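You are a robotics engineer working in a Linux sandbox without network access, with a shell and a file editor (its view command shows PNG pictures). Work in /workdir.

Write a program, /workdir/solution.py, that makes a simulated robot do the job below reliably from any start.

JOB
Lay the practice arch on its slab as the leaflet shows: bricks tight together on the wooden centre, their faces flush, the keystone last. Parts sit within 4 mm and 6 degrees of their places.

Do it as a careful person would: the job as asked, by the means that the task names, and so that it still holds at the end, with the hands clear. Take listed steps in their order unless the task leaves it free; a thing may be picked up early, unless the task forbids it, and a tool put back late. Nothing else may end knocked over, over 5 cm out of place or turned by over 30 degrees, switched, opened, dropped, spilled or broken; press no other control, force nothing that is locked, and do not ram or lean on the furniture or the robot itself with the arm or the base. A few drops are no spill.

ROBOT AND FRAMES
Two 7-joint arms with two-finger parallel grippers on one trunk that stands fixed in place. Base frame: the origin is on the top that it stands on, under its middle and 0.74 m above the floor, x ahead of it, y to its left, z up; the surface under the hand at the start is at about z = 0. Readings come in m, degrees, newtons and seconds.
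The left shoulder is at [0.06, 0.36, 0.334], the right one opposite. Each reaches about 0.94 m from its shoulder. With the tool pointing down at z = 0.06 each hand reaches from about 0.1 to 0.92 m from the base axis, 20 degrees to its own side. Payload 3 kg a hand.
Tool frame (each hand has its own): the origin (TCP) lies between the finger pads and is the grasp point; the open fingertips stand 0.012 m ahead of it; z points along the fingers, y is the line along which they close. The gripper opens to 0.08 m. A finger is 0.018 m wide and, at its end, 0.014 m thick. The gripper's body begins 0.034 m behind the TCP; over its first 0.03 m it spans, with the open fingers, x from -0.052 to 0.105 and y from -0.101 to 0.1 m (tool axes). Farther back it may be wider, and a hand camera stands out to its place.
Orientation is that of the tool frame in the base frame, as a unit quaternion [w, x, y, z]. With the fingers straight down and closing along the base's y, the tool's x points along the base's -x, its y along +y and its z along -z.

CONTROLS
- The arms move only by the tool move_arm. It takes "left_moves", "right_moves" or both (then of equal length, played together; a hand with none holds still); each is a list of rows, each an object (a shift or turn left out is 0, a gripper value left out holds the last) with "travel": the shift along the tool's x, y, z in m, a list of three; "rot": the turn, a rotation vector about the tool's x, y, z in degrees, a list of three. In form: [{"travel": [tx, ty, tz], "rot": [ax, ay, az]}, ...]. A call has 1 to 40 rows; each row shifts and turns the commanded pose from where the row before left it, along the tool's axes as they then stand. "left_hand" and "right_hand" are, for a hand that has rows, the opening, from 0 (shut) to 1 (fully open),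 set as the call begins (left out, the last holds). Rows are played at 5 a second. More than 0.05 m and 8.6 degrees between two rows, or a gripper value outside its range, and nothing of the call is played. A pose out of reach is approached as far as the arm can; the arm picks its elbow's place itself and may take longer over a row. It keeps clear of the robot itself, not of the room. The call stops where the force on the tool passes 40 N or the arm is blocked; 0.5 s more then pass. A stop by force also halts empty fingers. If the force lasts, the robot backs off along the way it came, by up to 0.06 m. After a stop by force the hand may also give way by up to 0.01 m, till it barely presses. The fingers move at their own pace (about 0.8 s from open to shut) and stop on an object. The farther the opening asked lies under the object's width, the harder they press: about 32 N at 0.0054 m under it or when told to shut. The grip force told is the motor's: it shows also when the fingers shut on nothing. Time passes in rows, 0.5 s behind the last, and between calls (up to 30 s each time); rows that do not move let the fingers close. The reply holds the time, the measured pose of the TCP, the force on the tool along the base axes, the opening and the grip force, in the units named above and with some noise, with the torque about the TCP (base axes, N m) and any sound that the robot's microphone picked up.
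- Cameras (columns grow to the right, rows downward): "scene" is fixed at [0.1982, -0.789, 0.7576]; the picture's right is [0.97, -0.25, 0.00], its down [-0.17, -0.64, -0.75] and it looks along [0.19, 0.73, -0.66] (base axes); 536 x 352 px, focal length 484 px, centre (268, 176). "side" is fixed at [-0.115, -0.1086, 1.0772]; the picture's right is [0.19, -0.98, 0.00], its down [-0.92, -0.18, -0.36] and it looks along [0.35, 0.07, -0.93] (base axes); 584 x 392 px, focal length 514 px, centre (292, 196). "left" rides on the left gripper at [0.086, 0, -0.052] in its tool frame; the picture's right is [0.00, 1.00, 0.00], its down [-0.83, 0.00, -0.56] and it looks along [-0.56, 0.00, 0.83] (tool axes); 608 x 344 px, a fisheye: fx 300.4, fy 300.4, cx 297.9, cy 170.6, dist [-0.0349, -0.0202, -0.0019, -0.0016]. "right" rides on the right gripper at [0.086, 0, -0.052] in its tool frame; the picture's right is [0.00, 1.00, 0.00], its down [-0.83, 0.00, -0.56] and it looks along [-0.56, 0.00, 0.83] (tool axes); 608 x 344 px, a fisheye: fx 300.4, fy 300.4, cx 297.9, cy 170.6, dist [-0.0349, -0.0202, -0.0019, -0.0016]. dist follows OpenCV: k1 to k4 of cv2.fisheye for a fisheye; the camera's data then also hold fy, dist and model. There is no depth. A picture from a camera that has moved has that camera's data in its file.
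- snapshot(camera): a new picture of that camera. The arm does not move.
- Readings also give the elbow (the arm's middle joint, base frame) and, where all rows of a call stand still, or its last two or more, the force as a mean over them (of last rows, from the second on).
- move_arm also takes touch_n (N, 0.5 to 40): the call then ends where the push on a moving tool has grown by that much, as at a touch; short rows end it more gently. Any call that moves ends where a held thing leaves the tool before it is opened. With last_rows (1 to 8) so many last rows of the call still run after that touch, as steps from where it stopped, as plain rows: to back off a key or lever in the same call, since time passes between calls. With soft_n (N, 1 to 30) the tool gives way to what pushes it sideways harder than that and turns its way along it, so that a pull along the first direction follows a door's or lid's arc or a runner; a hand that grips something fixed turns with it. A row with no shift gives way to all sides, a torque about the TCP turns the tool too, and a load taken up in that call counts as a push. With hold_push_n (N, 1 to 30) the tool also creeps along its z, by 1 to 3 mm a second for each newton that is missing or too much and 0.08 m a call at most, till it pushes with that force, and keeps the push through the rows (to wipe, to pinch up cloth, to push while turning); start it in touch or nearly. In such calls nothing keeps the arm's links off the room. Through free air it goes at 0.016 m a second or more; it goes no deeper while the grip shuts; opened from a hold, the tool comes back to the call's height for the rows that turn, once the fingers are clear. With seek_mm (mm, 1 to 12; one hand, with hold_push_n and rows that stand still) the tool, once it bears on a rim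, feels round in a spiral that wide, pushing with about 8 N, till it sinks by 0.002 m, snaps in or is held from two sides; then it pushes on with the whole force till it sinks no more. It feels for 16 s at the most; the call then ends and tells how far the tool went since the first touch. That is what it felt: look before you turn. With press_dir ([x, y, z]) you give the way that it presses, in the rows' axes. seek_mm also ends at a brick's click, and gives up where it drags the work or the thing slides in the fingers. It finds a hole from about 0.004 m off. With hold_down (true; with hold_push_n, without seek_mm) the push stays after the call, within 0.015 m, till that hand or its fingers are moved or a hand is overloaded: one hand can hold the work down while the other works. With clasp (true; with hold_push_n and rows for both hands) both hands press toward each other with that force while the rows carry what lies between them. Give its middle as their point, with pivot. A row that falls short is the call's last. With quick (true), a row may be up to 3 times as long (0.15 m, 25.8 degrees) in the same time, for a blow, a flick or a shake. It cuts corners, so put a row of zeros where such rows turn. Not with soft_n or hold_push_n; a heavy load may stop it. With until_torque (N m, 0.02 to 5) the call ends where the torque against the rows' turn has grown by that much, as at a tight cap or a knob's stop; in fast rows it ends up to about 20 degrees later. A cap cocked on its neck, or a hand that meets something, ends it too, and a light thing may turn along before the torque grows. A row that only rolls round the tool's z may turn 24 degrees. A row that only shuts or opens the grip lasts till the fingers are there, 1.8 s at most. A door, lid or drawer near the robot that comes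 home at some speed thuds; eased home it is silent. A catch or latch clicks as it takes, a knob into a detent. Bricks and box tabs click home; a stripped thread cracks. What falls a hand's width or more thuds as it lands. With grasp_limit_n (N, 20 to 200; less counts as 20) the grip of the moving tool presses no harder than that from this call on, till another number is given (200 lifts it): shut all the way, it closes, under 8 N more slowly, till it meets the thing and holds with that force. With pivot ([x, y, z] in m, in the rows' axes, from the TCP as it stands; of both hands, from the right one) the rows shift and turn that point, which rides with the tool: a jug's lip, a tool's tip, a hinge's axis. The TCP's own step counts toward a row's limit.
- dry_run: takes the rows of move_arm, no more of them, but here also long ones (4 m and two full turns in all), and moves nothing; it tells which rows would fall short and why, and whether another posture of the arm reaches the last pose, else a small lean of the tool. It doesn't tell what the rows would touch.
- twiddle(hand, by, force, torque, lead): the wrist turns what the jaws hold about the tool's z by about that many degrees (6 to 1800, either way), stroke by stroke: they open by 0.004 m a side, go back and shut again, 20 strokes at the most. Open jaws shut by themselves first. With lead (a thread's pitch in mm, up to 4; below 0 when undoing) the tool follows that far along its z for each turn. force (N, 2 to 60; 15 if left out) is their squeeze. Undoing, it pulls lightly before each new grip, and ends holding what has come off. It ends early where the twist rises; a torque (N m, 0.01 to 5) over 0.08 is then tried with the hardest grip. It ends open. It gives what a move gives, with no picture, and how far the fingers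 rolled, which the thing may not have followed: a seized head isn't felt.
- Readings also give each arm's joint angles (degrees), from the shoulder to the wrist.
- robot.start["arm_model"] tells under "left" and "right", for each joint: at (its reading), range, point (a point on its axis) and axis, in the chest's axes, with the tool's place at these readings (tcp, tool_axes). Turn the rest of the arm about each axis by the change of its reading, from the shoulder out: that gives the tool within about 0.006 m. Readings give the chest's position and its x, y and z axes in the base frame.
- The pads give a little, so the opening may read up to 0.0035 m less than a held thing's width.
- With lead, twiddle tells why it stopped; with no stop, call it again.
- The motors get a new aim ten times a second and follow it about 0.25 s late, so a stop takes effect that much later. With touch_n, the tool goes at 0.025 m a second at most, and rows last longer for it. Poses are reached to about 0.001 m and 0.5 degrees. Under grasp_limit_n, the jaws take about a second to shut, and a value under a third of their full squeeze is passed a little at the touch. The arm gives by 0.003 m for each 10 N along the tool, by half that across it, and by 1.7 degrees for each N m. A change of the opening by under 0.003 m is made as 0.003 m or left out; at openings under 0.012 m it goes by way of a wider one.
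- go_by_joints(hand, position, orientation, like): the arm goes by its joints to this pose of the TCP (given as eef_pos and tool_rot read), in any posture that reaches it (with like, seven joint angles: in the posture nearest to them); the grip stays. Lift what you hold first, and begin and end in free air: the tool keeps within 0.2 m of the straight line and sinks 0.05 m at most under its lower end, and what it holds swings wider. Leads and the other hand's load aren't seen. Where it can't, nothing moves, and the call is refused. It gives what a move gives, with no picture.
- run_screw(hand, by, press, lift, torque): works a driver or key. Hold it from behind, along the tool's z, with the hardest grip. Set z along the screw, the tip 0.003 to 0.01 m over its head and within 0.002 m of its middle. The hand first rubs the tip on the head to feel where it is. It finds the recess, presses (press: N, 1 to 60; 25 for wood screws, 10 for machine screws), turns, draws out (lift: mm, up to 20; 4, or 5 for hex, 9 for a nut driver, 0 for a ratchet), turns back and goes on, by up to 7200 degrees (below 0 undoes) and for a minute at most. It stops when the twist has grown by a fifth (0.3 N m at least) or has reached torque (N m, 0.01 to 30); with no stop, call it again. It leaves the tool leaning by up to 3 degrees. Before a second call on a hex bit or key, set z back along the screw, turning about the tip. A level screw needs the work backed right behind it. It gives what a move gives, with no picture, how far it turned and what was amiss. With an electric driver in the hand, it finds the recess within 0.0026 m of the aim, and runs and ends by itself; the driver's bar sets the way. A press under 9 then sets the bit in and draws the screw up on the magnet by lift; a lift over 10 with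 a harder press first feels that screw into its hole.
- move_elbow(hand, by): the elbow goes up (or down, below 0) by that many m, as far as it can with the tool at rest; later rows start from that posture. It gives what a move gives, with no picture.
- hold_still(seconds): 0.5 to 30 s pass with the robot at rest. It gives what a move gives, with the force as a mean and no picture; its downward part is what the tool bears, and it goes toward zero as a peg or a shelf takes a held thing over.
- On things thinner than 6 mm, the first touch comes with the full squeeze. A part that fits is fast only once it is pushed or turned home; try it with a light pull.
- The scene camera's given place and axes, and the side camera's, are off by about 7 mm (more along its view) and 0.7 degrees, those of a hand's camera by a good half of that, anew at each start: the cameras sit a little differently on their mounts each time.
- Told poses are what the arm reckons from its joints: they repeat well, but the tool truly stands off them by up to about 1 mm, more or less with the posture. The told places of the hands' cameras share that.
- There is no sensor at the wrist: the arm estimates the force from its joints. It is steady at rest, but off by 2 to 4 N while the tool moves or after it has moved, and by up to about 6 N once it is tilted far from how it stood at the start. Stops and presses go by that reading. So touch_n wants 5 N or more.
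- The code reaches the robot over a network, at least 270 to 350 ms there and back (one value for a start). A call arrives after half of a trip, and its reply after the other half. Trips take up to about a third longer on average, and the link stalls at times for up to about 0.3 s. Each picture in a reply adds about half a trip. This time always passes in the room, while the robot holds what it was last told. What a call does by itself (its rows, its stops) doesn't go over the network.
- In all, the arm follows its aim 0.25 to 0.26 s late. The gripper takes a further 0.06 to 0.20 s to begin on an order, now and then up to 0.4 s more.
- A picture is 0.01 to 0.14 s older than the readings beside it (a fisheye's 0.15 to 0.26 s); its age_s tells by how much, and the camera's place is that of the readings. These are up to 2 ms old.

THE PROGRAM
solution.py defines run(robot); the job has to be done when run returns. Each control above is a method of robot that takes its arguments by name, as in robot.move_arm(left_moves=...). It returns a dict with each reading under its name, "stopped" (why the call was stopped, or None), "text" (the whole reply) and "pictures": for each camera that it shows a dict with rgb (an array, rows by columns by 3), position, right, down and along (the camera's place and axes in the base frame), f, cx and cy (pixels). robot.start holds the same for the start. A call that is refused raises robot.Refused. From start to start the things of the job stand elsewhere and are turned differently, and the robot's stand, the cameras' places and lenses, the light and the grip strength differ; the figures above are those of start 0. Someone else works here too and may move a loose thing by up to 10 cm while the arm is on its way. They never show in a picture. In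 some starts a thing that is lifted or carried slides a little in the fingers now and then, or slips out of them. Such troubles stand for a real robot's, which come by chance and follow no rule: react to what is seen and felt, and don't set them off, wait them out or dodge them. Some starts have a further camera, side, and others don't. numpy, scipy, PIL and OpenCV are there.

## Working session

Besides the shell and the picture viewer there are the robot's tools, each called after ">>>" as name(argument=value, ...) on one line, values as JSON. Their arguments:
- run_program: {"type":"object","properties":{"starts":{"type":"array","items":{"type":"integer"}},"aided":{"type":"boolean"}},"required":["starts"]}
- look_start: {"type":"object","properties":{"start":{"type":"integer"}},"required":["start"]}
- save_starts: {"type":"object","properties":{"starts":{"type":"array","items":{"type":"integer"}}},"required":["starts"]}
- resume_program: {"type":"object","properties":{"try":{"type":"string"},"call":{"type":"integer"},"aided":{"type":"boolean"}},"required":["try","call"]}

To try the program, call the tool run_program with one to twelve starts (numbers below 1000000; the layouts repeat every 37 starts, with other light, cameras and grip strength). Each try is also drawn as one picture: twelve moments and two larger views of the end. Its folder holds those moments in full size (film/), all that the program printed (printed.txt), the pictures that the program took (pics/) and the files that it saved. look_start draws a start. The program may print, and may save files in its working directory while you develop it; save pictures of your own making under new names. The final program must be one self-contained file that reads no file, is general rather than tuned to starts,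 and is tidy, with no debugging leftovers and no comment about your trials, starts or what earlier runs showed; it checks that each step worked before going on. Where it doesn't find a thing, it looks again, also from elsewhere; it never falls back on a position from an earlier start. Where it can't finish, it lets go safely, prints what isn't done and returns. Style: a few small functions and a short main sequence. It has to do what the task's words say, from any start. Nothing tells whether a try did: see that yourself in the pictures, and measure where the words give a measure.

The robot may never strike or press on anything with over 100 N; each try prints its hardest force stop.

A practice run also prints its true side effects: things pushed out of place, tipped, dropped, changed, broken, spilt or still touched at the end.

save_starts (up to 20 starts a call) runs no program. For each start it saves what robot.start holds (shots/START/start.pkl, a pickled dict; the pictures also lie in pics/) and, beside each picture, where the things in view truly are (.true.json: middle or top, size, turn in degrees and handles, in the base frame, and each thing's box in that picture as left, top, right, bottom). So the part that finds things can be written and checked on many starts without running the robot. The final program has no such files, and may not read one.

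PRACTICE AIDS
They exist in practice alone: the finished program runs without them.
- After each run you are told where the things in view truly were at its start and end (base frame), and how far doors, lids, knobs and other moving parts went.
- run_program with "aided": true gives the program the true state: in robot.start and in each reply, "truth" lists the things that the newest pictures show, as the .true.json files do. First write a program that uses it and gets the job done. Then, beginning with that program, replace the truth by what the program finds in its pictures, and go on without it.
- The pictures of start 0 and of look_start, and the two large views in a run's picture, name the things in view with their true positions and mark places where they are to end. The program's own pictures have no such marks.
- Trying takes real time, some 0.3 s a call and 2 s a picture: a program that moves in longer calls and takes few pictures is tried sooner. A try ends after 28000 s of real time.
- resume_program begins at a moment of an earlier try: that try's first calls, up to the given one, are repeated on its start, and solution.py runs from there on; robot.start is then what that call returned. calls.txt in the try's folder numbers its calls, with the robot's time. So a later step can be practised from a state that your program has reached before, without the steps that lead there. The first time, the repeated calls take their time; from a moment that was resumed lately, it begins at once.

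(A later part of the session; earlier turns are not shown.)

```bash
cd /workdir && cat src/d_plan.py src/e_job.py | head -c 29000
```

```text
# ---------------------------------------------------------------- planning

# Approach and grasp are tool poses in the part's frame, before and after the fingers have drawn it straight.
# A plan without a place sets the part down on the table.
Plan = namedtuple("Plan", "cost arm part approach grasp goal place")
GRIP_POINTS = {  # x and z of where the pads go for laying, in mm, the best first
    "centre": [(0, 50), (0, 59)], "pier": [(4, 27), (4, 31)], "skewback": [(10, 26), (10, 33), (22, 33)],
    "brick": [(0, 40), (0, 49)], "keystone": [(0, 54), (0, 64)],
}
SKEWS = [(0, frame())] + [(cost, frame(**{axis: sign * angle})) for sign in (1, -1) for cost, axis, angle in [
    (3, "roll", 8), (5, "yaw", 15), (7, "roll", 15), (10, "yaw", 25), (14, "roll", 22), (18, "yaw", 35)]]
LIFT = {"centre": 0.04, "pier": 0.076, "skewback": 0.045, "brick": 0.062, "keystone": 0.062}  # frees it from its place


@functools.cache
def laying_grasps(kind):
    """Grasps that hold a part by its two flat faces and leave its bed free, each with a cost."""
    return [(2 * min(rank, 1) + (pitch / 30) ** 2, frame(x * MM, 0, z * MM, pitch=pitch) @ frame(yaw=yaw) @ DOWN)
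            for rank, (x, z) in enumerate(GRIP_POINTS[kind]) for pitch in range(-56, 57, 8) for yaw in (0, 180)]


@functools.cache
def all_grasps(kind):
    """Grasps by any two faces that are about parallel, each with a cost."""
    shape, grasps = SHAPES[kind], []
    normals, offsets = shape.planes[0][:, :3], shape.planes[0][:, 3]
    pad = np.array([(0, 0, 0), (4, 0, 0), (-4, 0, 0), (0, 0, 4), (0, 0, -4)]) * MM
    for turn, x, z in itertools.product([frame(), frame(yaw=90), frame(roll=90)], range(-24, 25, 8), range(-24, 25, 8)):
        spot = frame(*shape.points.mean(0)) @ turn @ frame(x * MM, 0, z * MM)
        depths, rates = -(apply(spot, pad) @ normals.T + offsets), normals @ spot[:3, 1]
        ahead, behind = (np.min(depths / np.maximum(sign * rates, 1e-9), axis=1) for sign in (1, -1))
        if depths.min() > 0 and max(np.ptp(ahead), np.ptp(behind)) < 1.3 * MM and ahead[0] + behind[0] < 0.073:
            cost = (x * x + z * z) / 400 + (turn[1, 1] < 0.5)
            grasps += [(cost, spot @ frame(y=(ahead[0] - behind[0]) / 2, pitch=pitch) @ frame(yaw=yaw) @ DOWN)
                       for pitch in range(0, 360, 10) for yaw in (0, 180)]
    return grasps


def opening(kind, approach):
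    """How far the fingers open, in mm, to pass the part."""
    x, y, z = apply(inv(approach), SHAPES[kind].points).T
    return min(80, round(2 * abs(y[(abs(x) < 0.03) & (z < 0.014)]).max(initial=0) / MM + 8))


def lifted(kind, pose, place):
    """The pose of a part that has been drawn out of its place, or lifted off the table."""
    return pose @ frame(z=LIFT[kind]) if place else frame(z=0.05) @ pose


def taking(plan):
    return plan.part.pose, plan.approach, plan.part.place


def leaving(plan):
    return plan.goal, plan.grasp, plan.place


def passage(kind, pose, grasp, place):
    """The tool's poses as it takes or leaves a part: from where it stands off, in to the part, to where that is lifted."""
    return [pose @ grasp @ frame(z=-back) for back in (0.1, 0.06, 0.03, 0)] + [lifted(kind, pose, place) @ grasp]


def over_table(tools):
    """How far hand and fingers stay over the table."""
    corners = np.vstack([HAND.corners, finger_shape(54).corners])
    return (tools[..., 2, :3] @ corners.T).min(-1) + tools[..., 2, 3] - 1.5 * MM


def crowding(arm, part, pose, grasp, place, scene):
    """A cost for how narrowly arm and hand pass things as they take or leave the part at that pose."""
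    poses, others = passage(part.kind, pose, grasp, place), [t for t in scene if t is not part]
    fingers = finger_shape(opening(part.kind, grasp))
    body = min(apply(poses[3], HAND.corners)[:, 2].min(), clearance(HAND, poses[3], [Thing(part.kind, pose)]))
    tips = apply(poses[3], fingers.corners)[:, 2].min()
    if arm.has_failed(poses[0]) or arm.has_failed(poses[4]) or (
            pose is not part.pose and clearance(part.shape, pose, [t for t in others if t.loose]) < 0):
        return np.inf
    for tool in poses[3::-1] + poses[4:]:
        body, tips = min(body, clearance(HAND, tool, others)), min(tips, clearance(fingers, tool, others))
        if body < 2 * MM or tips < 0:
            return np.inf
    return max(0, 3 - body / 0.005) ** 2 + max(0, 2 - tips / 0.002) ** 2 + arm.easiest(poses, scene)[0] / 2


def within_reach(plans, end, limit):
    """Those of the plans that stay under the limit with the arm's strain at that end counted in."""
    for arm in dict.fromkeys(plan.arm for plan in plans):
        own = [plan for plan in plans if plan.arm is arm]
        tools, numbers = np.unique([np.matmul(*end(plan)[:2]) for plan in own], axis=0, return_inverse=True)
        costs = np.where((tools[:, 2, 2] < -0.42) & (over_table(tools) > 0), 6 * (1 + tools[:, 2, 2]), np.inf)
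        costs[costs < limit] += arm.strain(arm.postures(tools[costs < limit])).min(-1) / 2
        yield from (plan._replace(cost=plan.cost + cost) for plan, cost in zip(own, costs[numbers.ravel()]) if plan.cost + cost < limit)


def ranked(plans, ends, scene, limit):
    """Those of the plans that stay under the limit with reach and room at these ends counted in, the cheapest first."""
    for end in ends:
        plans = list(within_reach(plans, end, limit))
    heap, known = sorted((plan.cost, number, 0, plan) for number, plan in enumerate(plans)), {}
    while heap and heap[0][0] < limit:
        cost, number, passed, plan = heapq.heappop(heap)
        if passed == len(ends):
            yield plan._replace(cost=cost)
            continue
        pose, grasp, place = ends[passed](plan)
        key = plan.arm, (pose @ grasp).tobytes()
        if key not in known:
            known[key] = crowding(plan.arm, plan.part, pose, grasp, place, scene)
        heapq.heappush(heap, (cost + known[key], number, passed + 1, plan))


def holds(site, part, grasps, limit):
    """Plans, still without a goal, to take the part with one of the grasps or to keep hold of it."""
    if arm := site.holder:
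        return [Plan(0, arm, part, arm.grasp, twin @ arm.grasp, None, None) for twin in TWINS[part.kind]]
    approaches = ((cost, grasp, twin @ grasp) for twin in TWINS[part.kind] for cost, grasp in grasps)
    return [Plan(cost + extra, arm, part, approach @ skew, grasp, None, None)
            for cost, grasp, approach in approaches if part.pose[2] @ approach[:, 2] < -0.3
            for extra, skew in (SKEWS[:1] if part.place else SKEWS) if cost + extra < limit for arm in site.arms]


def layings(site, parts, places, limit):
    """Plans that take one of the parts straight to one of the places."""
    goals = {place: site.slab.pose @ PLACES[place] for place in places}
    plans = [plan._replace(goal=goals[place], place=place) for part in parts for place in places
             for plan in holds(site, part, laying_grasps(part.kind), limit) if abs(plan.grasp[1, 1]) > 0.9]
    return ranked(plans, [leaving] if site.holder else [leaving, taking], site.scene, limit)


def free_poses(site, part, rest):
    """Poses in which the part could rest among the things on the table, each with a cost."""
    others = [t for t in site.scene if t is not part]
    for x, y in itertools.product(*(np.arange(a, b, 0.05) for a, b in zip(*site.bounds))):
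        if (site.area @ (x, y, 1)).max() < -0.03 and clearance(part.shape, frame(x, y) @ rest, others) > -0.02:
            for yaw in range(0, 360, 40):
                pose = frame(x, y, 0, yaw) @ rest
                room = clearance(part.shape, pose, others)
                if room > 0.01:
                    yield 100 * (0.03 - room) + 2 * norm(pose[:2, 3] - part.middle[:2]), pose


def shiftings(site, part, rests, limit):
    """Plans that set the part down on a free spot in one of the rests; a few for each of some different grasps."""
    for rest in rests:
        grasps = [(cost, grasp) for cost, grasp in all_grasps(part.kind) if rest[2] @ grasp[:, 2] < -0.42 and over_table(rest @ grasp) > 0]
        goals, taken = None, []
        for take in ranked(holds(site, part, grasps, limit), [] if site.holder else [taking], site.scene, limit):
            if not any(arm is take.arm and alike(grasp, take.approach, 25) for arm, grasp in taken):
                goals = goals or list(free_poses(site, part, rest))
                plans = [take._replace(cost=take.cost + cost, goal=goal) for cost, goal in goals]
                yield from itertools.islice(ranked(plans, [leaving], site.scene, limit), 0, 18, 3)
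                taken.append((take.arm, take.approach))
            if len(taken) == 6:
                break


def rightings(site, part, limit):
    return shiftings(site, part, RESTS[part.kind][:part.rest], limit)


def helps(site, shifting, parts, places, limit):
    """Whether one of the parts could be laid after that shifting, or the shifted one be righted."""
    part, before = shifting.part, shifting.part.pose
    freed = [part] if part in parts else near(part.middle, parts)
    part.pose = shifting.goal
    found = any(layings(site, freed, places, limit)) or part in parts and any(rightings(site, part, limit))
    part.pose = before
    return found


def near(point, things):
    return [t for t in things if norm(t.middle - point) < 0.2]


def plans_for(site, parts, places):
    """Ways to get on, roomy ones first: lay a part, else right or shift it, else shift what is in its way.

    What is in the hand comes first, then what has fallen on or against the slab.
    """
    loose = [t for t in site.scene if t.loose]
    strays = [t for t in loose if t.rest == len(RESTS[t.kind]) and clearance(t.shape, t.pose, [site.slab, *site.slab.riders]) < 0.01]
    for part, limit in itertools.product([site.holder.load] if site.holder else strays, (20, 45)):
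        yield from layings(site, {part} & set(parts), places, limit)
        yield from rightings(site, part, limit)
    for limit in () if site.holder else (20, 45):
        yield from layings(site, parts, places, limit)
        for part in parts:
            yield from (plan for plan in rightings(site, part, limit) if helps(site, plan, parts, places, limit))
        for part in parts:
            yield from rightings(site, part, limit)
        for part in dict.fromkeys(t for t in parts + [t for part in parts for t in near(part.middle, loose)] if t.loose):
            plans = shiftings(site, part, RESTS[part.kind][part.rest:part.rest + 1], limit)
            yield from (plan for plan in plans if helps(site, plan, parts, places, limit))


# ---------------------------------------------------------------- keeping track of things

SURVEY = [  # eye, target and yaw for the left hand; the right hand's are their mirror images
    ((0.42, 0.55, 0.45), (0.45, 0.58, 0), 0), ((0.42, 0.55, 0.40), (0.22, 0.62, 0), -130),
    ((0.40, 0.33, 0.45), (0.38, 0.25, 0), -90), ((0.42, 0.12, 0.40), (0.20, 0.10, 0), -170),
    ((0.42, 0.08, 0.45), (0.47, 0.08, 0), -15),
]
TABLE = (-0.1, -1.0), (0.8, 0.8)
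ROUGHLY_LEVEL = leeway(np.eye(4), (5, 5, 0.7), (0.1, 0.1, 2))


class Site:
    """The arms, and what is known of the things on the table."""

    def __init__(self, robot):
        self.arms = left, right = Arm(robot, "left"), Arm(robot, "right")
        left.other, right.other = right, left
        self.scene = [Thing("wall", frame(0.57))] + [Thing("pillar", frame(*arm.shoulder[:2])) for arm in self.arms]
        self.slab, self.area, self.bounds = None, None, None
        self.doubts = []  # spots where things may have changed
        self.surveys, self.inspected = 0, 0

    @property
    def holder(self):
        return next((arm for arm in self.arms if arm.load), None)

    def missing(self):
        return list((Counter(kind for kind, _ in PLACES) - Counter(t.kind for t in self.scene)).elements())

    def forget(self, part):
        self.scene.remove(part)
        if part.place:
            self.slab.riders.remove(part)

    def unsettled(self):
        """The laid parts that can still shift: not those on pins, nor the centre once it is boxed in."""
        boxed = any(part.kind == "skewback" for part in self.slab.riders)
        return [part for part in self.slab.riders if part.kind in VOUSSOIRS or part.kind == "centre" and not boxed]

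    def next_step(self):
        """The parts for the first of the leaflet's steps that is not done, and the places open to them."""
        laid = {part.place: part for part in self.slab.riders}
        for places in STEPS:
            for place in places:
                if place in laid and laid[place].askew and laid[place].lays < 3:
                    return [laid[place]], [place]
            if free := [place for place in places if place not in laid]:
                return [t for t in self.scene if t.kind == places[0][0] and not t.place], free
        return [], []


def looking(eye, target, yaw):
    """The tool pose at which its camera looks from the eye at the target."""
    along = unit(np.subtract(target, eye))
    down = unit(np.cross(along, frame(yaw=yaw)[:3, 1]))
    camera = frame(*eye)
    camera[:3, :3] = np.c_[np.cross(down, along), down, along]
    return camera @ inv(CAMERA)


def survey(site):
    """Looks over the whole table, from other places each time; the first time it calibrates the hand cameras."""
    views, mounts = [], [arm.mount for arm in site.arms]
    shift = apply(frame(yaw=137 * site.surveys), np.array([0.04 * bool(site.surveys), 0, 0]))
    site.surveys += 1
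    for arm in site.arms:
        mirror = np.array([1, arm.side, 1])
        arm.failed.clear()
        for eye, target, yaw in SURVEY:
            if arm.go_to_one([looking(eye * mirror + shift, target * mirror, yaw * arm.side)], [0], site.scene):
                views.append(arm.look())
    if site.slab:
        return take_stock(site, views, site.bounds[0] - 0.2, site.bounds[1] + 0.2)
    scene = detect(["slab"], EdgeMap(views, *TABLE, cell=5 * MM), [], least=0.3, reaches=(8, 5, 4), blur=2.5)
    if scene:
        fit(scene, views, reaches=(10, 8, 5, 3, 2, 1.5), mounts=mounts)
        leaflets = detect(["leaflet"] * 2, EdgeMap(views, (0.3, -1), (0.9, 1), cell=8 * MM), scene, least=0.5,
                          reaches=(20, 12, 8, 5, 3, 2), blur=1.2)
        fixed = [Thing("stand", leaflet.pose) for leaflet in leaflets]
        scene += detect(site.missing(), EdgeMap(views, *TABLE), scene + fixed)
        fit(scene, views, fixed, reaches=(2, 1.5, 1.5), mounts=mounts)
        hull = ConvexHull(np.vstack([apply(t.pose, t.shape.corners)[:, :2] for t in scene]))
        site.area, site.bounds = hull.equations, (hull.min_bound, hull.max_bound)
        site.slab, site.scene = scene[0], site.scene + scene + fixed
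        site.scene[0].pose = frame(max([t.pose[0, 3] for t in leaflets], default=0.6))


def look_around(site, spot):
    """Looks at the spot from three sides, if it can with the arm that is loaded or else nearer, and takes stock."""
    views, spot = [], np.array([*spot[:2], 0.03])
    for bearing in (60, 180, 300):
        eyes = [apply(frame(*spot, yaw=bearing + swing), np.array([0.13, 0, height])) for swing in (0, 35, -35) for height in (0.3, 0.4)]
        poses = [looking(eye, spot, yaw) for eye in eyes for yaw in range(0, 360, 30)]
        for arm in sorted(site.arms, key=lambda arm: norm(spot - arm.shoulder) - 9 * bool(arm.load)):
            if arm.go_to_one(poses, [10 * pose[2, 3] for pose in poses], site.scene):
                views.append(arm.look())
                break
    site.doubts = [other for other in site.doubts if norm(other[:2] - spot[:2]) > 0.08]
    if views:
        take_stock(site, views, spot[:2] - 0.25, spot[:2] + 0.25)


def play(part):
    """How a loose part may be off from where it is thought to be."""
    return ROUGHLY_LEVEL if part.rest < len(RESTS[part.kind]) else leeway(np.eye(4), (3, 3, 3), (4, 4, 4))


def gone(thing, views, scene, ways=ROUGHLY_LEVEL, least=0.4):
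    """Measures a thing anew if the views show enough of it; tells whether they show that it is not there."""
    return agreement(thing, views, scene)[1] > 40 * len(views) ** 0.5 and not measure(thing, views, scene, ways, least=least)


def take_stock(site, views, low, high):
    """Forgets what the views show to be gone, and searches that part of the table for what is missing."""
    scene, slab = site.scene, site.slab
    def within(thing):
        return (low < thing.middle[:2]).all() and (thing.middle[:2] < high).all()
    for part in [t for t in scene if t.loose and within(t) and all(t is not a.load for a in site.arms)]:
        if gone(part, views, scene, play(part)):
            site.forget(part)
    if within(slab):
        if gone(slab, views, scene):
            others = [t for t in scene if t is not slab and not t.place]
            for found in detect(["slab"], EdgeMap(views, low, high, cell=5 * MM), others, least=0.3, reaches=(8, 5, 3, 2)):
                slab.move_to(found.pose @ frame(yaw=180 * (apart(found.pose, slab.pose)[1] > 90)))
        if measure(slab, views, scene, ROUGHLY_LEVEL):
            for part in site.unsettled():
                check_laid(site, part, views)
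    note("stock", site, views, low, high)
    found = detect(site.missing(), EdgeMap(views, low, high), scene, tipped=True)
    note("found", [(t.kind, t.middle.round(3), t.pose[2, :3].round(1)) for t in found], "missing before", site.missing())
    scene += found


def check_laid(site, part, views):
    """Measures how a part sits in its place."""
    if gone(part, views, site.scene, leeway(part.pose, (2, 2, 1), (2, 3, 2))):
        site.forget(part)
    else:
        distance, angle = part.off(site.slab.pose @ PLACES[part.place])
        part.askew = distance > 3 * MM or angle > 4
        note("released", part, site.slab.pose @ PLACES[part.place])


# ---------------------------------------------------------------- handling parts

LOOKOUT_COSTS, LOOKOUTS = zip(*(  # tool poses beside the slab and across it, from which both its ends show past a load
    (abs(abs(yaw) - 90) / 30 + 15 * (height - aside), frame(yaw=yaw) @ frame(-aside, 0, height) @ DOWN)
    for yaw in (90, -90, 60, -60, 120, -120) for aside in (0.12, 0.06, 0) for height in (0.17, 0.21, 0.25, 0.29)))
SLIDES = [frame(x * MM, 0, z * MM, pitch=pitch) for x, z, pitch in [
    (0, 7, 0), (7, 0, 0), (-7, 0, 0), (0, 0, 12), (0, 0, -12), (0, 14, 0), (0, -7, 0), (0, 7, 25), (0, 7, -25), (0, 0, 40), (0, 0, -40)]]


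def check_load(arm, view, scene):
    """Measures how the part lies in the fingers, where it may have slid."""
    if agreement(arm.load, [view], scene)[1] > 30:
        starts = [view.tool @ slide @ inv(view.tool) for slide in SLIDES]
        arm.unseen = 0 if measure(arm.load, [view], scene, leeway(view.tool, (3, 1, 3), (3, 4, 2)), starts) else arm.unseen + 1
        arm.grasp = inv(arm.load.pose) @ view.tool
        if arm.unseen > 1:
            raise Trouble(f"the {arm.load.kind} is not seen in the fingers", view.tool[:3, 3])


def pick(site, plan):
    _, arm, part, approach, grasp = plan[:5]
    scene, views, poses = site.scene, [], passage(part.kind, *taking(plan))
    arm.grip(opening(part.kind, approach) * MM)
    arm.travel(arm.easiest(poses, scene)[1], scene)
    for stand_off in (frame(z=-0.04), frame()):
        views.append(arm.look())
        if not measure(part, views, scene, play(part)):
            raise Trouble(f"the {part.kind} is no longer where it was", part.middle)
        if not arm.feel(part.pose @ approach @ stand_off):
            raise arm.fail(poses[0], f"the hand did not get to the {part.kind}", part.middle)
    arm.grip(0)
    if arm.width < 0.02:
        raise Trouble(f"the fingers missed the {part.kind}", part.middle)
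    arm.load, arm.grasp, arm.unseen, above = part, grasp, 0, lifted(part.kind, part.pose, part.place) @ approach
    if part.place:
        part.place = None
        site.slab.riders.remove(part)
    if not arm.move(above) and arm.stopped:
        raise arm.fail(poses[0], f"the {part.kind} did not come up", part.middle)
    check_load(arm, arm.look(), scene)


def carry(site, plan, goal):
    """Takes the load to where it is just clear of its goal."""
    arm, part = plan.arm, plan.part
    distance, angle = apart(arm.grasp, plan.grasp)
    if (distance > 5 * MM or angle > 6) and crowding(arm, part, goal, arm.grasp, plan.place, site.scene) > 45:
        raise Trouble(f"the {part.kind} is not held as planned")
    cost, posture = arm.easiest(passage(part.kind, goal, arm.grasp, plan.place)[::-1], site.scene)
    if cost == np.inf:
        raise arm.fail(lifted(part.kind, goal, plan.place) @ plan.grasp, f"the {part.kind}'s goal is out of reach")
    arm.travel(posture, site.scene)


def let_go(arm, width):
    arm.load = None
    arm.grip(width)
    arm.move(arm.pose @ frame(z=-0.1), stride=0.025)


def set_down(site, plan):
    arm, part = plan.arm, plan.part
    carry(site, plan, plan.goal)
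    check_load(arm, arm.look(), site.scene)
    above = arm.pose
    arm.feel(plan.goal @ arm.grasp)
    if part.off(plan.goal)[0] > 4 * MM:
        raise arm.fail(above, f"the {part.kind} did not get down to the table", part.middle)
    let_go(arm, (opening(part.kind, arm.grasp) + 2) * MM)
    part.pose = plan.goal
    if gone(part, [arm.look()], site.scene):
        raise Trouble(f"the {part.kind} did not stay where it was put", part.middle)


def put_away(site, arm):
    """Lowers the load, however it is held, onto a free spot and lets go."""
    part, spots = arm.load, list(free_poses(site, arm.load, np.eye(4)))
    if spots:
        arm.go_to_one([frame(z=0.15) @ pose @ DOWN for _, pose in spots], [3 * cost for cost, _ in spots], site.scene)
    arm.feel(frame(z=0.016 - arm.pose[2, 3]) @ arm.pose)
    let_go(arm, 0.08)
    site.forget(part)
    site.doubts.append(arm.pose[:3, 3])


def take_aim(site, arm, views, ways, least):
    """Adds a view, and measures the load and the slab in the same pictures."""
    views.append(arm.look())
    check_load(arm, views[-1], site.scene)
    if gone(site.slab, views, site.scene, ways, least):
        raise Trouble("the slab is no longer where it was", site.slab.middle)


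def lay(site, plan):
    arm, part, slab, place = plan.arm, plan.part, site.slab, PLACES[plan.place]
    if arm.go_to_one(slab.pose @ LOOKOUTS, LOOKOUT_COSTS, site.scene):
        take_aim(site, arm, [], ROUGHLY_LEVEL, 0.4)
    carry(site, plan, slab.pose @ place)
    above, views = arm.pose, []
    for height in (LIFT[part.kind] - 0.008 if part.kind in PINNED else 0.012, -0.5 * MM):
        take_aim(site, arm, views, leeway(np.eye(4), (2, 2, 0.7), (0.1, 0.1, 0.3)), 0.25)
        note("aim", part, slab.pose @ place)
        arm.feel(slab.pose @ place @ frame(z=height) @ arm.grasp, 10)
    for force in (12, 15, 20):
        x, y, height = step_to(slab.pose @ place, part.pose)[:3]
        if height > 1.5 * MM:
            note("NOTE", "short", part.kind, (np.array([x, y, height]) * 1000).round(1))
            arm.feel(slab.pose @ place @ frame(x, y, -0.5 * MM) @ arm.grasp, force)
    note("seated", part, slab.pose @ place)
    part.lays += 1
    if step_to(slab.pose @ place, part.pose)[2] > 3 * MM:
        arm.move(above)
        arm.failed += [above] * (part.lays > 1)
        raise Trouble(f"the {part.kind} did not go home", slab.middle)
    let_go(arm, (opening(part.kind, arm.grasp) + 2) * MM)
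    part.place = plan.place
    slab.riders.append(part)
    views = [arm.look()]
    measure(slab, views, site.scene, ROUGHLY_LEVEL)
    check_laid(site, part, views)
    if part.askew or part not in site.scene:
        raise Trouble(f"the {part.kind} does not sit right", slab.middle)


# ---------------------------------------------------------------- the job

def free_hands(site):
    """Draws empty hands back from whatever they are at, and puts a load away if it is not known how it is held."""
    for arm in site.arms:
        if arm.load:
            arm.grip(0)
            if arm.unseen > 1:
                put_away(site, arm)
        elif arm.pose[2, 3] < 0.18:
            arm.grip(max(arm.width + 0.002, 0.056))
            arm.move(arm.pose @ frame(z=-0.05))


def advance(site):
    """Does the next thing that is to be done; tells whether there was one."""
    parts, places = site.next_step() if site.slab else ([], [None])
    if site.slab and places in ([], STEPS[-1]) and site.inspected != len(site.slab.riders):
        site.inspected = len(site.slab.riders)
        site.doubts.append(site.slab.middle)
    if site.slab and site.doubts:
        free_hands(site)
        look_around(site, site.doubts[-1])
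        return True
    if not places:
        return False
    plan = next(plans_for(site, parts, places), None) if parts or site.holder else None
    note("plan", plan)
    if not plan:
        if site.surveys > 4:
            return False
        if site.holder:
            put_away(site, site.holder)
        survey(site)
        return True
    if site.holder:
        plan.arm.grasp = plan.grasp
    else:
        pick(site, plan)
    (lay if plan.place else set_down)(site, plan)
    return True


def withdraw(site):
    if site.holder:
        put_away(site, site.holder)
    free_hands(site)
    for arm in site.arms:
        arm.park(site.scene)


def keep_at(site, action, rounds):
    """Repeats the action as long as it has more to do or runs into trouble."""
    for _ in range(rounds):
        try:
            if not action(site):
                return
        except Trouble as trouble:
            print(trouble)
            note("TROUBLE", trouble)
            site.doubts += [] if trouble.spot is None else [trouble.spot]
            if trouble.lost:
                site.forget(trouble.lost)


def run(robot):
    site = Site(robot)
    for arm in site.arms:
        arm.move(frame(z=0.38 - arm.pose[2, 3]) @ arm.pose, stride=0.04)
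    keep_at(site, advance, 120)
    keep_at(site, withdraw, 4)
    laid = [part.place for part in site.slab.riders if not part.askew] if site.slab else []
    undone = [f"{kind} {number:+d}" for kind, number in PLACES if (kind, number) not in laid]
    print("Not laid: " + ", ".join(undone) if undone else "The arch is laid.")
```

```bash
cd /workdir && cat src/d_plan.py src/e_job.py | tail -c +29001
```

```text
(no output)
```

```bash
cd /workdir && cat src/b_vision.py src/zz_debug.txt; cat lg.sh raw.sh build.sh sub.py
```

```text
# ---------------------------------------------------------------- seeing

class View:
    """One picture of a hand camera. The mount is that camera's correction, shared by its views."""

    def __init__(self, picture, mount, width):
        self.lens, self.mount, self.carried = picture, mount, {}
        self.told = frame(*picture["position"])
        self.told[:3, :3] = Rotation.from_matrix(np.c_[picture["right"], picture["down"], picture["along"]]).as_matrix()
        self.image = cv2.GaussianBlur(picture["rgb"].astype(np.float32), (0, 0), 0.6)
        self.tool, self.fingers = self.told @ inv(CAMERA), finger_shape(round(width / MM))

    @property
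    def pose(self):
        return nudged(self.told, self.mount)

    def project(self, points):
        """Pixels of the points, and which of them lie in the picture."""
        local = apply(inv(self.pose), points)
        angle = np.arctan2(norm(local[..., :2], axis=-1), local[..., 2])
        bent = angle * np.polyval([*self.lens["dist"][::-1], 1], np.minimum(angle, 1.2) ** 2)
        pixels = unit(local[..., :2]) * (self.lens["f"] * bent)[..., None] + (self.lens["cx"], self.lens["cy"])
        inside = (angle < 0.98) & ((pixels > 4) & (pixels < np.array(self.image.shape[1::-1]) - 5)).all(-1)
        return pixels, inside

    def sample(self, pixels):
        return cv2.remap(self.image, pixels.astype(np.float32), None, cv2.INTER_CUBIC, borderMode=cv2.BORDER_REPLICATE)

    def beside(self, thing, scene):
        """The other things, with the hand's load as it was when the picture was taken."""
        return [self.carried.get(other, other) for other in scene if other is not thing]

    def open_to(self, points, things):
        """Which of the points neither the fingers nor the things hide."""
        eye, hidden = self.pose[:3, 3], np.zeros(len(points), bool)
        rays = unit(points - eye)
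        for shape, pose in [(self.fingers, self.tool)] + [(t.shape, t.pose) for t in things]:
            near = norm(np.cross(apply(pose, shape.middle) - eye, rays), axis=1) < shape.radius
            if near.any():
                back = inv(pose)
                hidden[near] |= shape.hides(apply(back, points[near]), apply(back, eye))
        return ~hidden


Edges = namedtuple("Edges", "points slope offset weight worth crosswise")


def find_edges(view, thing, scene, reach):
    """Looks within reach pixels of the thing's visible edges for edges in the picture."""
    shape, eye = thing.shape, view.pose[:3, 3]
    sight = unit(apply(inv(thing.pose), eye) - shape.points)
    low, high = np.sort([(shape.first * sight).sum(1), (shape.second * sight).sum(1)], axis=0)
    points = apply(thing.pose, shape.points)
    pixels, shown = view.project(points)
    smooth = shape.rounded & ~(shape.groove & (norm(points - eye, axis=1) < 0.2))
    shown &= np.where(smooth, low * high < 0, (high > 0.1) & ((low < 0) | (low > 0.1)))
    shown &= (points[:, 2] > 2 * MM) | (thing.kind != "slab")
    shown[shown] = view.open_to(points[shown], [thing, *view.beside(thing, scene)])
    if not shown.any():
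        return Edges(np.zeros((0, 3)), np.zeros((0, 3)), *np.zeros((4, 0)))
    points, pixels = points[shown], pixels[shown]
    rates = (view.project(points[:, None] + np.eye(3) * 1e-5)[0] - pixels[:, None]) / 1e-5
    along = unit(np.einsum("nk,nki->ni", shape.along[shown] @ thing.pose[:3, :3].T, rates))
    across = along[:, ::-1] * (1, -1)
    steps = np.arange(-reach - 1, reach + 1.01, 0.25)
    line = pixels[:, None] + across[:, None] * steps[:, None]
    before, middle, after = (view.sample(line + k * along[:, None]) for k in (-1.2, 0, 1.2))
    profile = (before + middle + after) / 3
    contrast = norm(profile[:, 4:] - profile[:, :-4], axis=2)
    lengthwise = norm(after - before, axis=2)[:, 3:-3] / 2.4
    left, here, right, steps = contrast[:, :-2], contrast[:, 1:-1], contrast[:, 2:], steps[3:-3]
    strength = (here - 2 * lengthwise) / (0.05 * profile[:, 3:-3].mean(2) + 4)
    strength = np.clip(strength, 0, 2) * ((here > left) & (here >= right))
    best = np.arange(len(points)), (strength * np.exp(-1.5 * (steps / reach) ** 2)).argmax(1)
    peak = 0.125 * (left - right)[best] / np.minimum((left - 2 * here + right)[best], -1e-6)
    worth = np.where(shape.rim[shown], 4, np.where(points[:, 2] < 2 * MM, 0.5, 1))
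    return Edges(points, np.einsum("ni,nki->nk", across, rates), steps[best[1]] + np.clip(peak, -0.2, 0.2),
                 worth * np.minimum(strength[best], 1), worth, abs(shape.along[shown, 1]) > 0.7)


def pull(edges, pose):
    """How the edges move across themselves in the picture as the pose is nudged."""
    slope = edges.slope @ pose[:3, :3]
    return np.c_[slope, np.cross(apply(inv(pose), edges.points), slope)]


def leeway(axes, shifts, turns):
    """A way to let things move in a fit: by so many mm along and degrees about the given axes."""
    def steps(thing):
        own = thing.pose[:3, :3].T @ axes[:3, :3]
        ways = block_diag(own * shifts * MM, own * np.radians(turns))
        ways[:3, 3:] = np.cross(thing.shape.middle, ways[3:, 3:], axisb=0, axisc=0)
        return ways
    return steps


ON_TABLE = leeway(np.eye(4), (20, 20, 0), (0, 0, 15))


def fit(things, views, scene=(), reaches=(8, 5, 3, 2, 1.5), ways=ON_TABLE, mounts=()):
    """Moves the things, and the cameras on the mounts given, till their edges meet those seen."""
    count, scene = len(things) + len(mounts), {*scene, *things}
    moves = [ways(thing) for thing in things] + [np.diag([0.005] * 3 + [0.007] * 3)] * len(mounts)
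    total = np.zeros(6 * count)
    for reach in reaches:
        rows, found = [], []
        for view, (i, thing) in itertools.product(views, enumerate(things)):
            for part in [thing, *thing.riders]:
                edges = find_edges(view, part, scene, reach)
                row = np.zeros((len(edges.points), count, 6))
                row[:, i] = pull(edges, thing.pose) @ moves[i]
                for j, mount in enumerate(mounts, len(things)):
                    if mount is view.mount:
                        row[:, j] = -pull(edges, view.pose) @ moves[j]
                rows.append(row.reshape(-1, 6 * count))
                found.append((edges.offset, edges.weight * (1 if part is thing else 0.3)))
        rows, (offsets, weights), step = np.vstack(rows), np.hstack(found), np.zeros(6 * count)
        for softness in (2, 1, 0.5, 0.25, 0.2, 0.2):
            weighted = rows.T * weights / (1 + ((offsets - rows @ step) / (softness * reach)) ** 2)
            step = np.linalg.solve(weighted @ rows + np.eye(6 * count) * reach, weighted @ offsets - total)
        total += step
        steps = [move @ part for move, part in zip(moves, step.reshape(-1, 6))]
        for thing, change in zip(things, steps):
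            thing.move_to(nudged(thing.pose, change))
        for mount, change in zip(mounts, steps[len(things):]):
            mount += change


def agreement(thing, views, scene=(), blur=1.0):
    """The share of the thing's visible edges that the pictures bear out, and how much edge is visible.

    Edges that run one way can't make up for a lack of those that run the other way.
    """
    found, total = np.zeros(2), np.zeros(2)
    for view in views:
        edges = find_edges(view, thing, scene, 2 * blur)
        groups = np.array([edges.crosswise, 1 - edges.crosswise])
        found += groups @ (edges.weight * np.exp(-0.5 * (edges.offset / blur) ** 2))
        total += groups @ edges.worth
    agreement.parts = found / (total + 3), total
    return min(found.sum() / (total.sum() + 10), 1.6 * min((found + 3) / (total + 6))), total.sum()


def measure(thing, views, scene, ways, starts=(), least=0.4):
    """Fits the thing anew, also from shifted starts; tells whether it is about where it was thought to be."""
    before, results = thing.pose, []
    for start in [np.eye(4), *starts]:
        thing.move_to(start @ before)
        fit([thing], views, scene, (12, 8, 5, 3, 2, 1.5), ways)
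        rating = agreement(thing, views, scene)[0] - 0.05 * bool(results)
        results.append((rating, thing.pose))
        if rating > 0.62:
            break
    rating, pose = max(results, key=lambda result: result[0])
    thing.move_to(pose)
    note("refit", thing, before, rating, len(results), views, scene)
    thing.move_to(pose if rating > least else before)
    return rating > least


class EdgeMap:
    """Edges of several views laid over each other on level planes, where only true ones coincide."""

    def __init__(self, views, low, high, cell=3 * MM):
        self.views, self.cell, self.planes = views, cell, {}
        self.grid = np.stack(np.meshgrid(*(np.arange(a, b, cell) for a, b in zip(low, high)), indexing="ij"), -1)

    def plane(self, level):
        """Edge directions at that height, with doubled angles so that opposite gradients add up."""
        if level not in self.planes:
            points = np.dstack([self.grid, np.full(self.grid.shape[:2], level * self.cell)])
            edges, cover = 0, 0.7
            for view in self.views:
                pixels, inside = view.project(points)
                inside[inside] = view.open_to(points[inside], view.carried.values())
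                inside = cv2.erode(inside.astype(np.float32), np.ones((3, 3)))
                inside *= np.clip(0.45 / norm(points - view.pose[:3, 3], axis=2), 0, 1) ** 4
                image = np.log(np.maximum(view.sample(pixels), 0) + 12)
                image = 3 * image - 2 * image.mean(2, keepdims=True)
                rise = ((cv2.Sobel(image, -1, 0, 1) + 1j * cv2.Sobel(image, -1, 1, 0)) ** 2).sum(2)
                edges, cover = edges + inside * rise / (abs(rise) + 0.8), cover + inside
            self.planes[level] = (edges / cover).astype(np.complex64)
        return self.planes[level]

    def search(self, kind, rest):
        """Poses for a thing of that kind that rests in that way, the likeliest first."""
        shape, size = SHAPES[kind], self.grid.shape[:2]
        points, along = apply(rest, shape.points), shape.along @ rest[:3, :3].T
        upper = np.flatnonzero(upper_edges(shape, rest) & ((abs(along[:, 2]) < 0.3) | (kind == "leaflet")))
        upper = upper[::max(1, len(upper) // 50)]
        levels = np.round(points[upper, 2] / self.cell).astype(int)
        pad = int(2 * shape.radius / self.cell)
        planes = {level: np.pad(self.plane(level), pad) for level in set(levels)}
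        sweep = 180 if len(TWINS[kind]) > 1 and (rest @ TWINS[kind][1])[2, :3] @ rest[2, :3] > 0.99 else 360
        span = 30 if kind == "leaflet" else sweep / 2  # a leaflet faces the robot
        peaks = []
        for yaw in np.arange(-span, span, min(10, np.degrees(1.5 * self.cell / shape.radius))):
            turn = frame(yaw=yaw)
            shifts = np.round(apply(turn, points[upper])[:, :2] / self.cell).astype(int) + pad
            phases = -(unit(apply(turn, along[upper])[:, :2]) @ (1, -1j)).astype(np.complex64) ** 2
            score = sum(planes[level][i:i + size[0], j:j + size[1]] * phase
                        for level, (i, j), phase in zip(levels, shifts, phases)).real / len(upper)
            tops = (score == maximum_filter(score, 7)) & (score > 0.12)
            peaks += [(s, *place, yaw) for s, place in zip(score[tops], self.grid[tops])]
        tried = np.zeros((0, 3))
        for _, x, y, yaw in sorted(peaks, reverse=True)[:1500]:
            turned = abs((tried[:, 2] - yaw + sweep / 2) % sweep - sweep / 2)
            if not ((norm(tried[:, :2] - (x, y), axis=1) < 4 * self.cell) & (turned < 25)).any():
                tried = np.vstack([tried, (x, y, yaw)])
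                yield Thing(kind, frame(x, y, 0, yaw) @ rest)


def upper_edges(shape, pose):
    return (np.maximum(shape.first @ pose[2, :3], shape.second @ pose[2, :3]) > 0.45) & ~shape.rounded


def hue_error(thing, views, scene=()):
    """How far the thing's upper side is from showing the hue of its kind."""
    points = thing.shape.points[upper_edges(thing.shape, thing.pose)][::3]
    points = apply(thing.pose, 0.8 * points + 0.2 * points.mean(0))
    colours = []
    for view in views:
        pixels, shown = view.project(points)
        shown &= view.open_to(points, view.beside(thing, scene))
        colours.append(view.sample(pixels[None])[0][shown])
    colours = np.log(np.maximum(np.vstack(colours), 0) + 5)
    return norm(np.median(-np.diff(colours), axis=0) - HUES[thing.kind]) if len(colours) > 5 else 1


def detect(wanted, edge_map, scene, tipped=False, least=0.45, reaches=(5, 3, 2, 1.5), blur=0.8):
    """Finds as many as it can of the wanted kinds (a list, with repeats) beside the known scene."""
    views, rated, found, wanted = edge_map.views, [], [], list(wanted)
    for kind in dict.fromkeys(wanted):
        for rest in RESTS[kind][:None if tipped else 1]:
            fresh = (t for t in edge_map.search(kind, rest)
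                     if clearance(t.shape, t.pose, scene) > -6 * MM and hue_error(t, views, scene) < 0.25)
            for thing in itertools.islice(fresh, 8 + 3 * wanted.count(kind)):
                fit([thing], views, scene, reaches)
                rated.append((agreement(thing, views, scene, blur)[0] - 0.5 * hue_error(thing, views, scene), thing))
    for rating, thing in sorted(rated, key=lambda entry: -entry[0]):
        free = clearance(thing.shape, thing.pose, [*scene, *found]) > -3 * MM
        if rating > least and thing.kind in wanted and free and all(norm(t.middle - thing.middle) > 0.02 for t in found):
            wanted.remove(thing.kind)
            found.append(thing)
    detect.rated = rated
    return found


# ================= development harness =================
import pickle, traceback, time as _time
_LOG = open("log.txt", "w")
_VIEWS = []
_STATE = {"t": 0, "truth": None, "n": 0}
_NAME = {'arch slab': 'slab', 'arch centre': 'centre', 'pier brick': 'pier', 'skewback': 'skewback', 'arch brick': 'brick', 'keystone': 'keystone'}


def _v(step):
    return "(%.1f %.1f %.1f | %.1f %.1f %.1f)" % (*(step[:3] * 1000), *np.degrees(step[3:]))


def _say(*a):
    print("%6.1f c%d v%d" % (_STATE["t"], _STATE["n"], len(_VIEWS) - 1), *a, file=_LOG, flush=True)


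def _mid(thing, pose):
    m = frame(*thing.shape.middle)
    return step_to(pose @ m, thing.pose @ m)


_print, _TROUBLES, _PLANS, _T0 = print, [], [], _time.time()


def print(*a, **k):
    if "file" in k or str(a[0]).startswith(("CRASH", "Not laid", "The arch")):
        _print(*a, **k)


def note(what, *a):
    if what == "TROUBLE":
        _TROUBLES.append(str(a[0]))
        if len(_TROUBLES) > 4 and len(set(_TROUBLES[-5:])) == 1 and "slipped" not in _TROUBLES[-1] or len(_TROUBLES) > 30:
            _say(what, *a)
            raise RuntimeError("dev abort: " + str(a[0]))
    if what == "refit":
        agreement(a[0], a[4], a[5])
        _say("refit", a[0].kind, _v(_mid(a[0], a[1])), "rating %.2f" % a[2], "n%d" % a[3], agreement.parts[0].round(2), agreement.parts[1].round(), "z %.1f" % (a[0].pose[2, 3] * 1000))
        _VIEWS[-1].setdefault("fits", []).append((a[0].kind, a[1], a[0].pose, [(r.kind, r.pose) for r in a[0].riders]))
    elif what == "route":
        arm, path = a[:2]; steps = spaced(path, (3, 3, 3, 3, 6, 6, 10))
        _say("route", arm.name, len(path), "strain %.0f hazard %.0f" % (arm.strain(steps).max(), arm.hazard(steps, a[2]).max()), path[-1].round().astype(int))
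    elif what == "stock":
        _VIEWS[-1]["stock"] = dict(n=len(a[1]), low=a[2], high=a[3], scene=[(t.kind, t.pose, t.place, any(t is r.load for r in a[0].arms)) for t in a[0].scene],
                                   carried=[[(t.kind, t.pose) for t in v.carried.values()] for v in a[1]])
    elif what == "plan":
        p = a[0]
        if p is None:
            _say("PLAN none")
        else:
            _say("PLAN", p.arm.name, p.part.kind, p.part.pose[:3, 3].round(3), "->", p.goal[:3, 3].round(3), p.place,
                 "cost %.1f" % p.cost, "grasp", (p.grasp[:3, 3] * 1000).round(), "lean/pitch", np.degrees(np.arcsin(np.clip(p.grasp[1::-1, 2], -1, 1))).round(), "x", "AXIS" + "xyz"[abs(p.grasp[:3, 1]).argmax()], "rest", p.part.rest, "skew", round(min(apart(t @ p.grasp, p.approach)[1] for t in TWINS[p.part.kind])))
            _PLANS.append((p.part.kind, p.place, *p.goal[:2, 3].round(2)))
            if _PLANS.count(_PLANS[-1]) > 7 or _time.time() - _T0 > 3600:
                raise RuntimeError("dev abort: loop or time")
    elif what in ("aim", "seated", "released", "final"):
        _say(what.upper(), a[0].kind, _v(_mid(a[0], a[1])))
    else:
        _say(what, *a)


class _Proxy:
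    def __init__(self, robot):
        self._r, self.start, self.Refused = robot, robot.start, robot.Refused
        self._known = []
        self._watch(robot.start)

    def _watch(self, r):
        T = r.get("truth")
        if T is None:
            return
        T = T["things"] if isinstance(T, dict) else T
        for t in T:
            if t["name"] in _NAME or t["name"] == "leaflet":
                c = np.array(t["centre"])
                same = [k for k in self._known if k["name"] == t["name"] and norm(np.array(k["centre"]) - c) < 0.004]
                if not same:
                    self._known.append(t)
                    if _STATE["n"] > 45 and len(_VIEWS) > 10:
                        _say("   truth", t["name"], t["centre"], t["yaw"], t["tilt"])

    def __getattr__(self, name):
        def call(**k):
            try:
                r = getattr(self._r, name)(**k)
            except self.Refused as e:
                _STATE["n"] += 1
                _say("NOTE refused", name, e, np.round(k.get("like", 0)).astype(int))
                raise
            _STATE["n"] += 1
            _STATE["t"] = r.get("time") or _STATE["t"]
            if name == "snapshot":
                _VIEWS.append({"hand": k["camera"], "pic": r["pictures"][k["camera"]], "truth": r.get("truth"), "reading": _STATE["last"]})
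                self._watch(r)
            elif name == "dry_run":
                if "every row is in reach" not in r["text"]:
                    _say("   dry:", r["text"][:260])
            else:
                _STATE["last"] = {a: b for a, b in r.items() if a not in ("pictures", "truth")}
                h = "left" if "left_moves" in k or k.get("hand") == "left" else "right"
                extra = [x for x in r["text"].split("\n") if "sound" in x or "hear" in x or "thud" in x]
                if r.get("stopped") or extra:
                    _say("   STOP", h, r.get("stopped"), r[h + "_wrist_force"], "w", r[h + "_width"], extra)
                elif name == "move_arm" and ("touch_n" in k or k.get(h + "_hand") == 0):
                    _say("   mv", h, "F", r[h + "_wrist_force"], "w", r[h + "_width"], r[h + "_grasp_force"], "q", np.round(r[h + "_joint angles"]).astype(int))
                elif name == "go_by_joints" and abs(np.array(r[h + "_joint angles"]) - k["like"]).max() > 12:
                    _say("NOTE posture", np.round(k["like"]).astype(int), np.round(r[h + "_joint angles"]).astype(int))
            return r
        return call


_run, _Arm, _ARMS = run, Arm, []


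class Arm(_Arm):
    def __init__(self, *a):
        super().__init__(*a)
        _ARMS.append(self)


def run(robot):
    t0 = _time.time()
    proxy = _Proxy(robot)
    try:
        _run(proxy)
    except Exception as e:
        _say("CRASH", traceback.format_exc())
        print("CRASH", repr(e)[:200])
    _print(len(_TROUBLES), "troubles:", "; ".join(dict.fromkeys(_TROUBLES))[:400])
    _say("real", round(_time.time() - t0), "cpu", round(_time.process_time()))
    for v in _VIEWS:
        v["pic"] = {k: (cv2.imencode(".png", x)[1] if k == "rgb" else x) for k, x in v["pic"].items()}
    pickle.dump({"views": _VIEWS, "mounts": {a.name: a.mount for a in _ARMS}}, open("log.pkl", "wb"))
# brief log: lg.sh RUN [from] [to] [width]
python - "$@" <<'P'
import sys,re
a=sys.argv; out=[]; dry=0
for l in open(f'/workdir/runs/{a[1]}/log.txt'):
    l=re.sub(' +',' ',l.strip()); m=re.match(r'([\d.]+) (c\d+) (v-?\d+) (.*)',l)
    if not m:
        if "Error" in l and "dev abort" not in l: out.append(l)
        continue
    t,c,v,r=m.groups()
    if r.startswith('dry:'):
        dry+=1; last=re.search(r'\((row.*?);',r); continue
    if r.startswith(('RELEASED','SEATED')):
        n=[float(x) for x in re.findall(r'-?\d+\.\d',r)]
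        if sum(x*x for x in n[:3])**.5<2.2 and sum(x*x for x in n[3:])**.5<3: continue
    elif r.startswith('refit'):
        n=[float(x) for x in re.findall(r'-?\d+\.\d+',r)]
        if n[6]>0.45 and sum(x*x for x in n[:3])**.5<3 and sum(x*x for x in n[3:6])**.5<4: continue
    elif r.startswith('STOP'):
        if 'changed by as much' in r: continue
        r=re.sub(r'stopped in row \d+ \(\w+ hand\): |; the commanded pose.*?(?=\[)','',r)
    elif r.startswith('PLAN'):
        if t=='0.0': continue
        r=re.sub(r"grasp | x \[.*|lean/pitch |cost |[(',)]|(?<=\[) | (?=\])|\.(?=[ \]])",'',r); r=re.sub(r'(?<=[ \[-])0\.','.',r)
        if dry: r+=f' ({dry} dry: {last and last.group(1)})'
        dry=0
    elif r.startswith('found'): r=r.replace('array','').replace("'",'')
    elif not r.startswith(('TROUBLE','CRASH','real','NOTE')): continue
    out.append(f'{c} {v} {r}')
w=int(a[4]) if len(a)>4 else 170
print('\n'.join(o[:w] for o in out[int(a[2]) if len(a)>2 else 0:int(a[3]) if len(a)>3 else 999]))
P
# raw.sh RUN c0 c1 [width]
awk -v a=$2 -v b=$3 '{c=substr($2,2)+0; if (c>=a && c<=b) print}' runs/$1/log.txt | sed -E 's/ +/ /g; s/^ ?[0-9.]+ //; s/stopped in row ([0-9]+) \(\w+ hand\): the force on the tool changed by as much as was asked; the commanded pose now lies on the row.s line, as far along as the tool got/touch r\1/; s/\[ /[/g; s/elbow z.*//' | cut -c1-${4:-130}
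cd /workdir; cat src/[a-y]_*.py src/zz_debug.txt > solution.py; python -c "import ast;ast.parse(open('solution.py').read())" && wc -l solution.py
def sub(f,a,b,n=1):
    f='/workdir/src/'+f; s=open(f).read(); assert s.count(a)>=1,(f,a); open(f,'w').write(s.replace(a,b) if n==0 else s.replace(a,b,n))
def between(f,a,b,new):
    f='/workdir/src/'+f; s=open(f).read(); i=s.index(a); j=s.index(b,i) if b else len(s); open(f,'w').write(s[:i]+new+s[j:])
```

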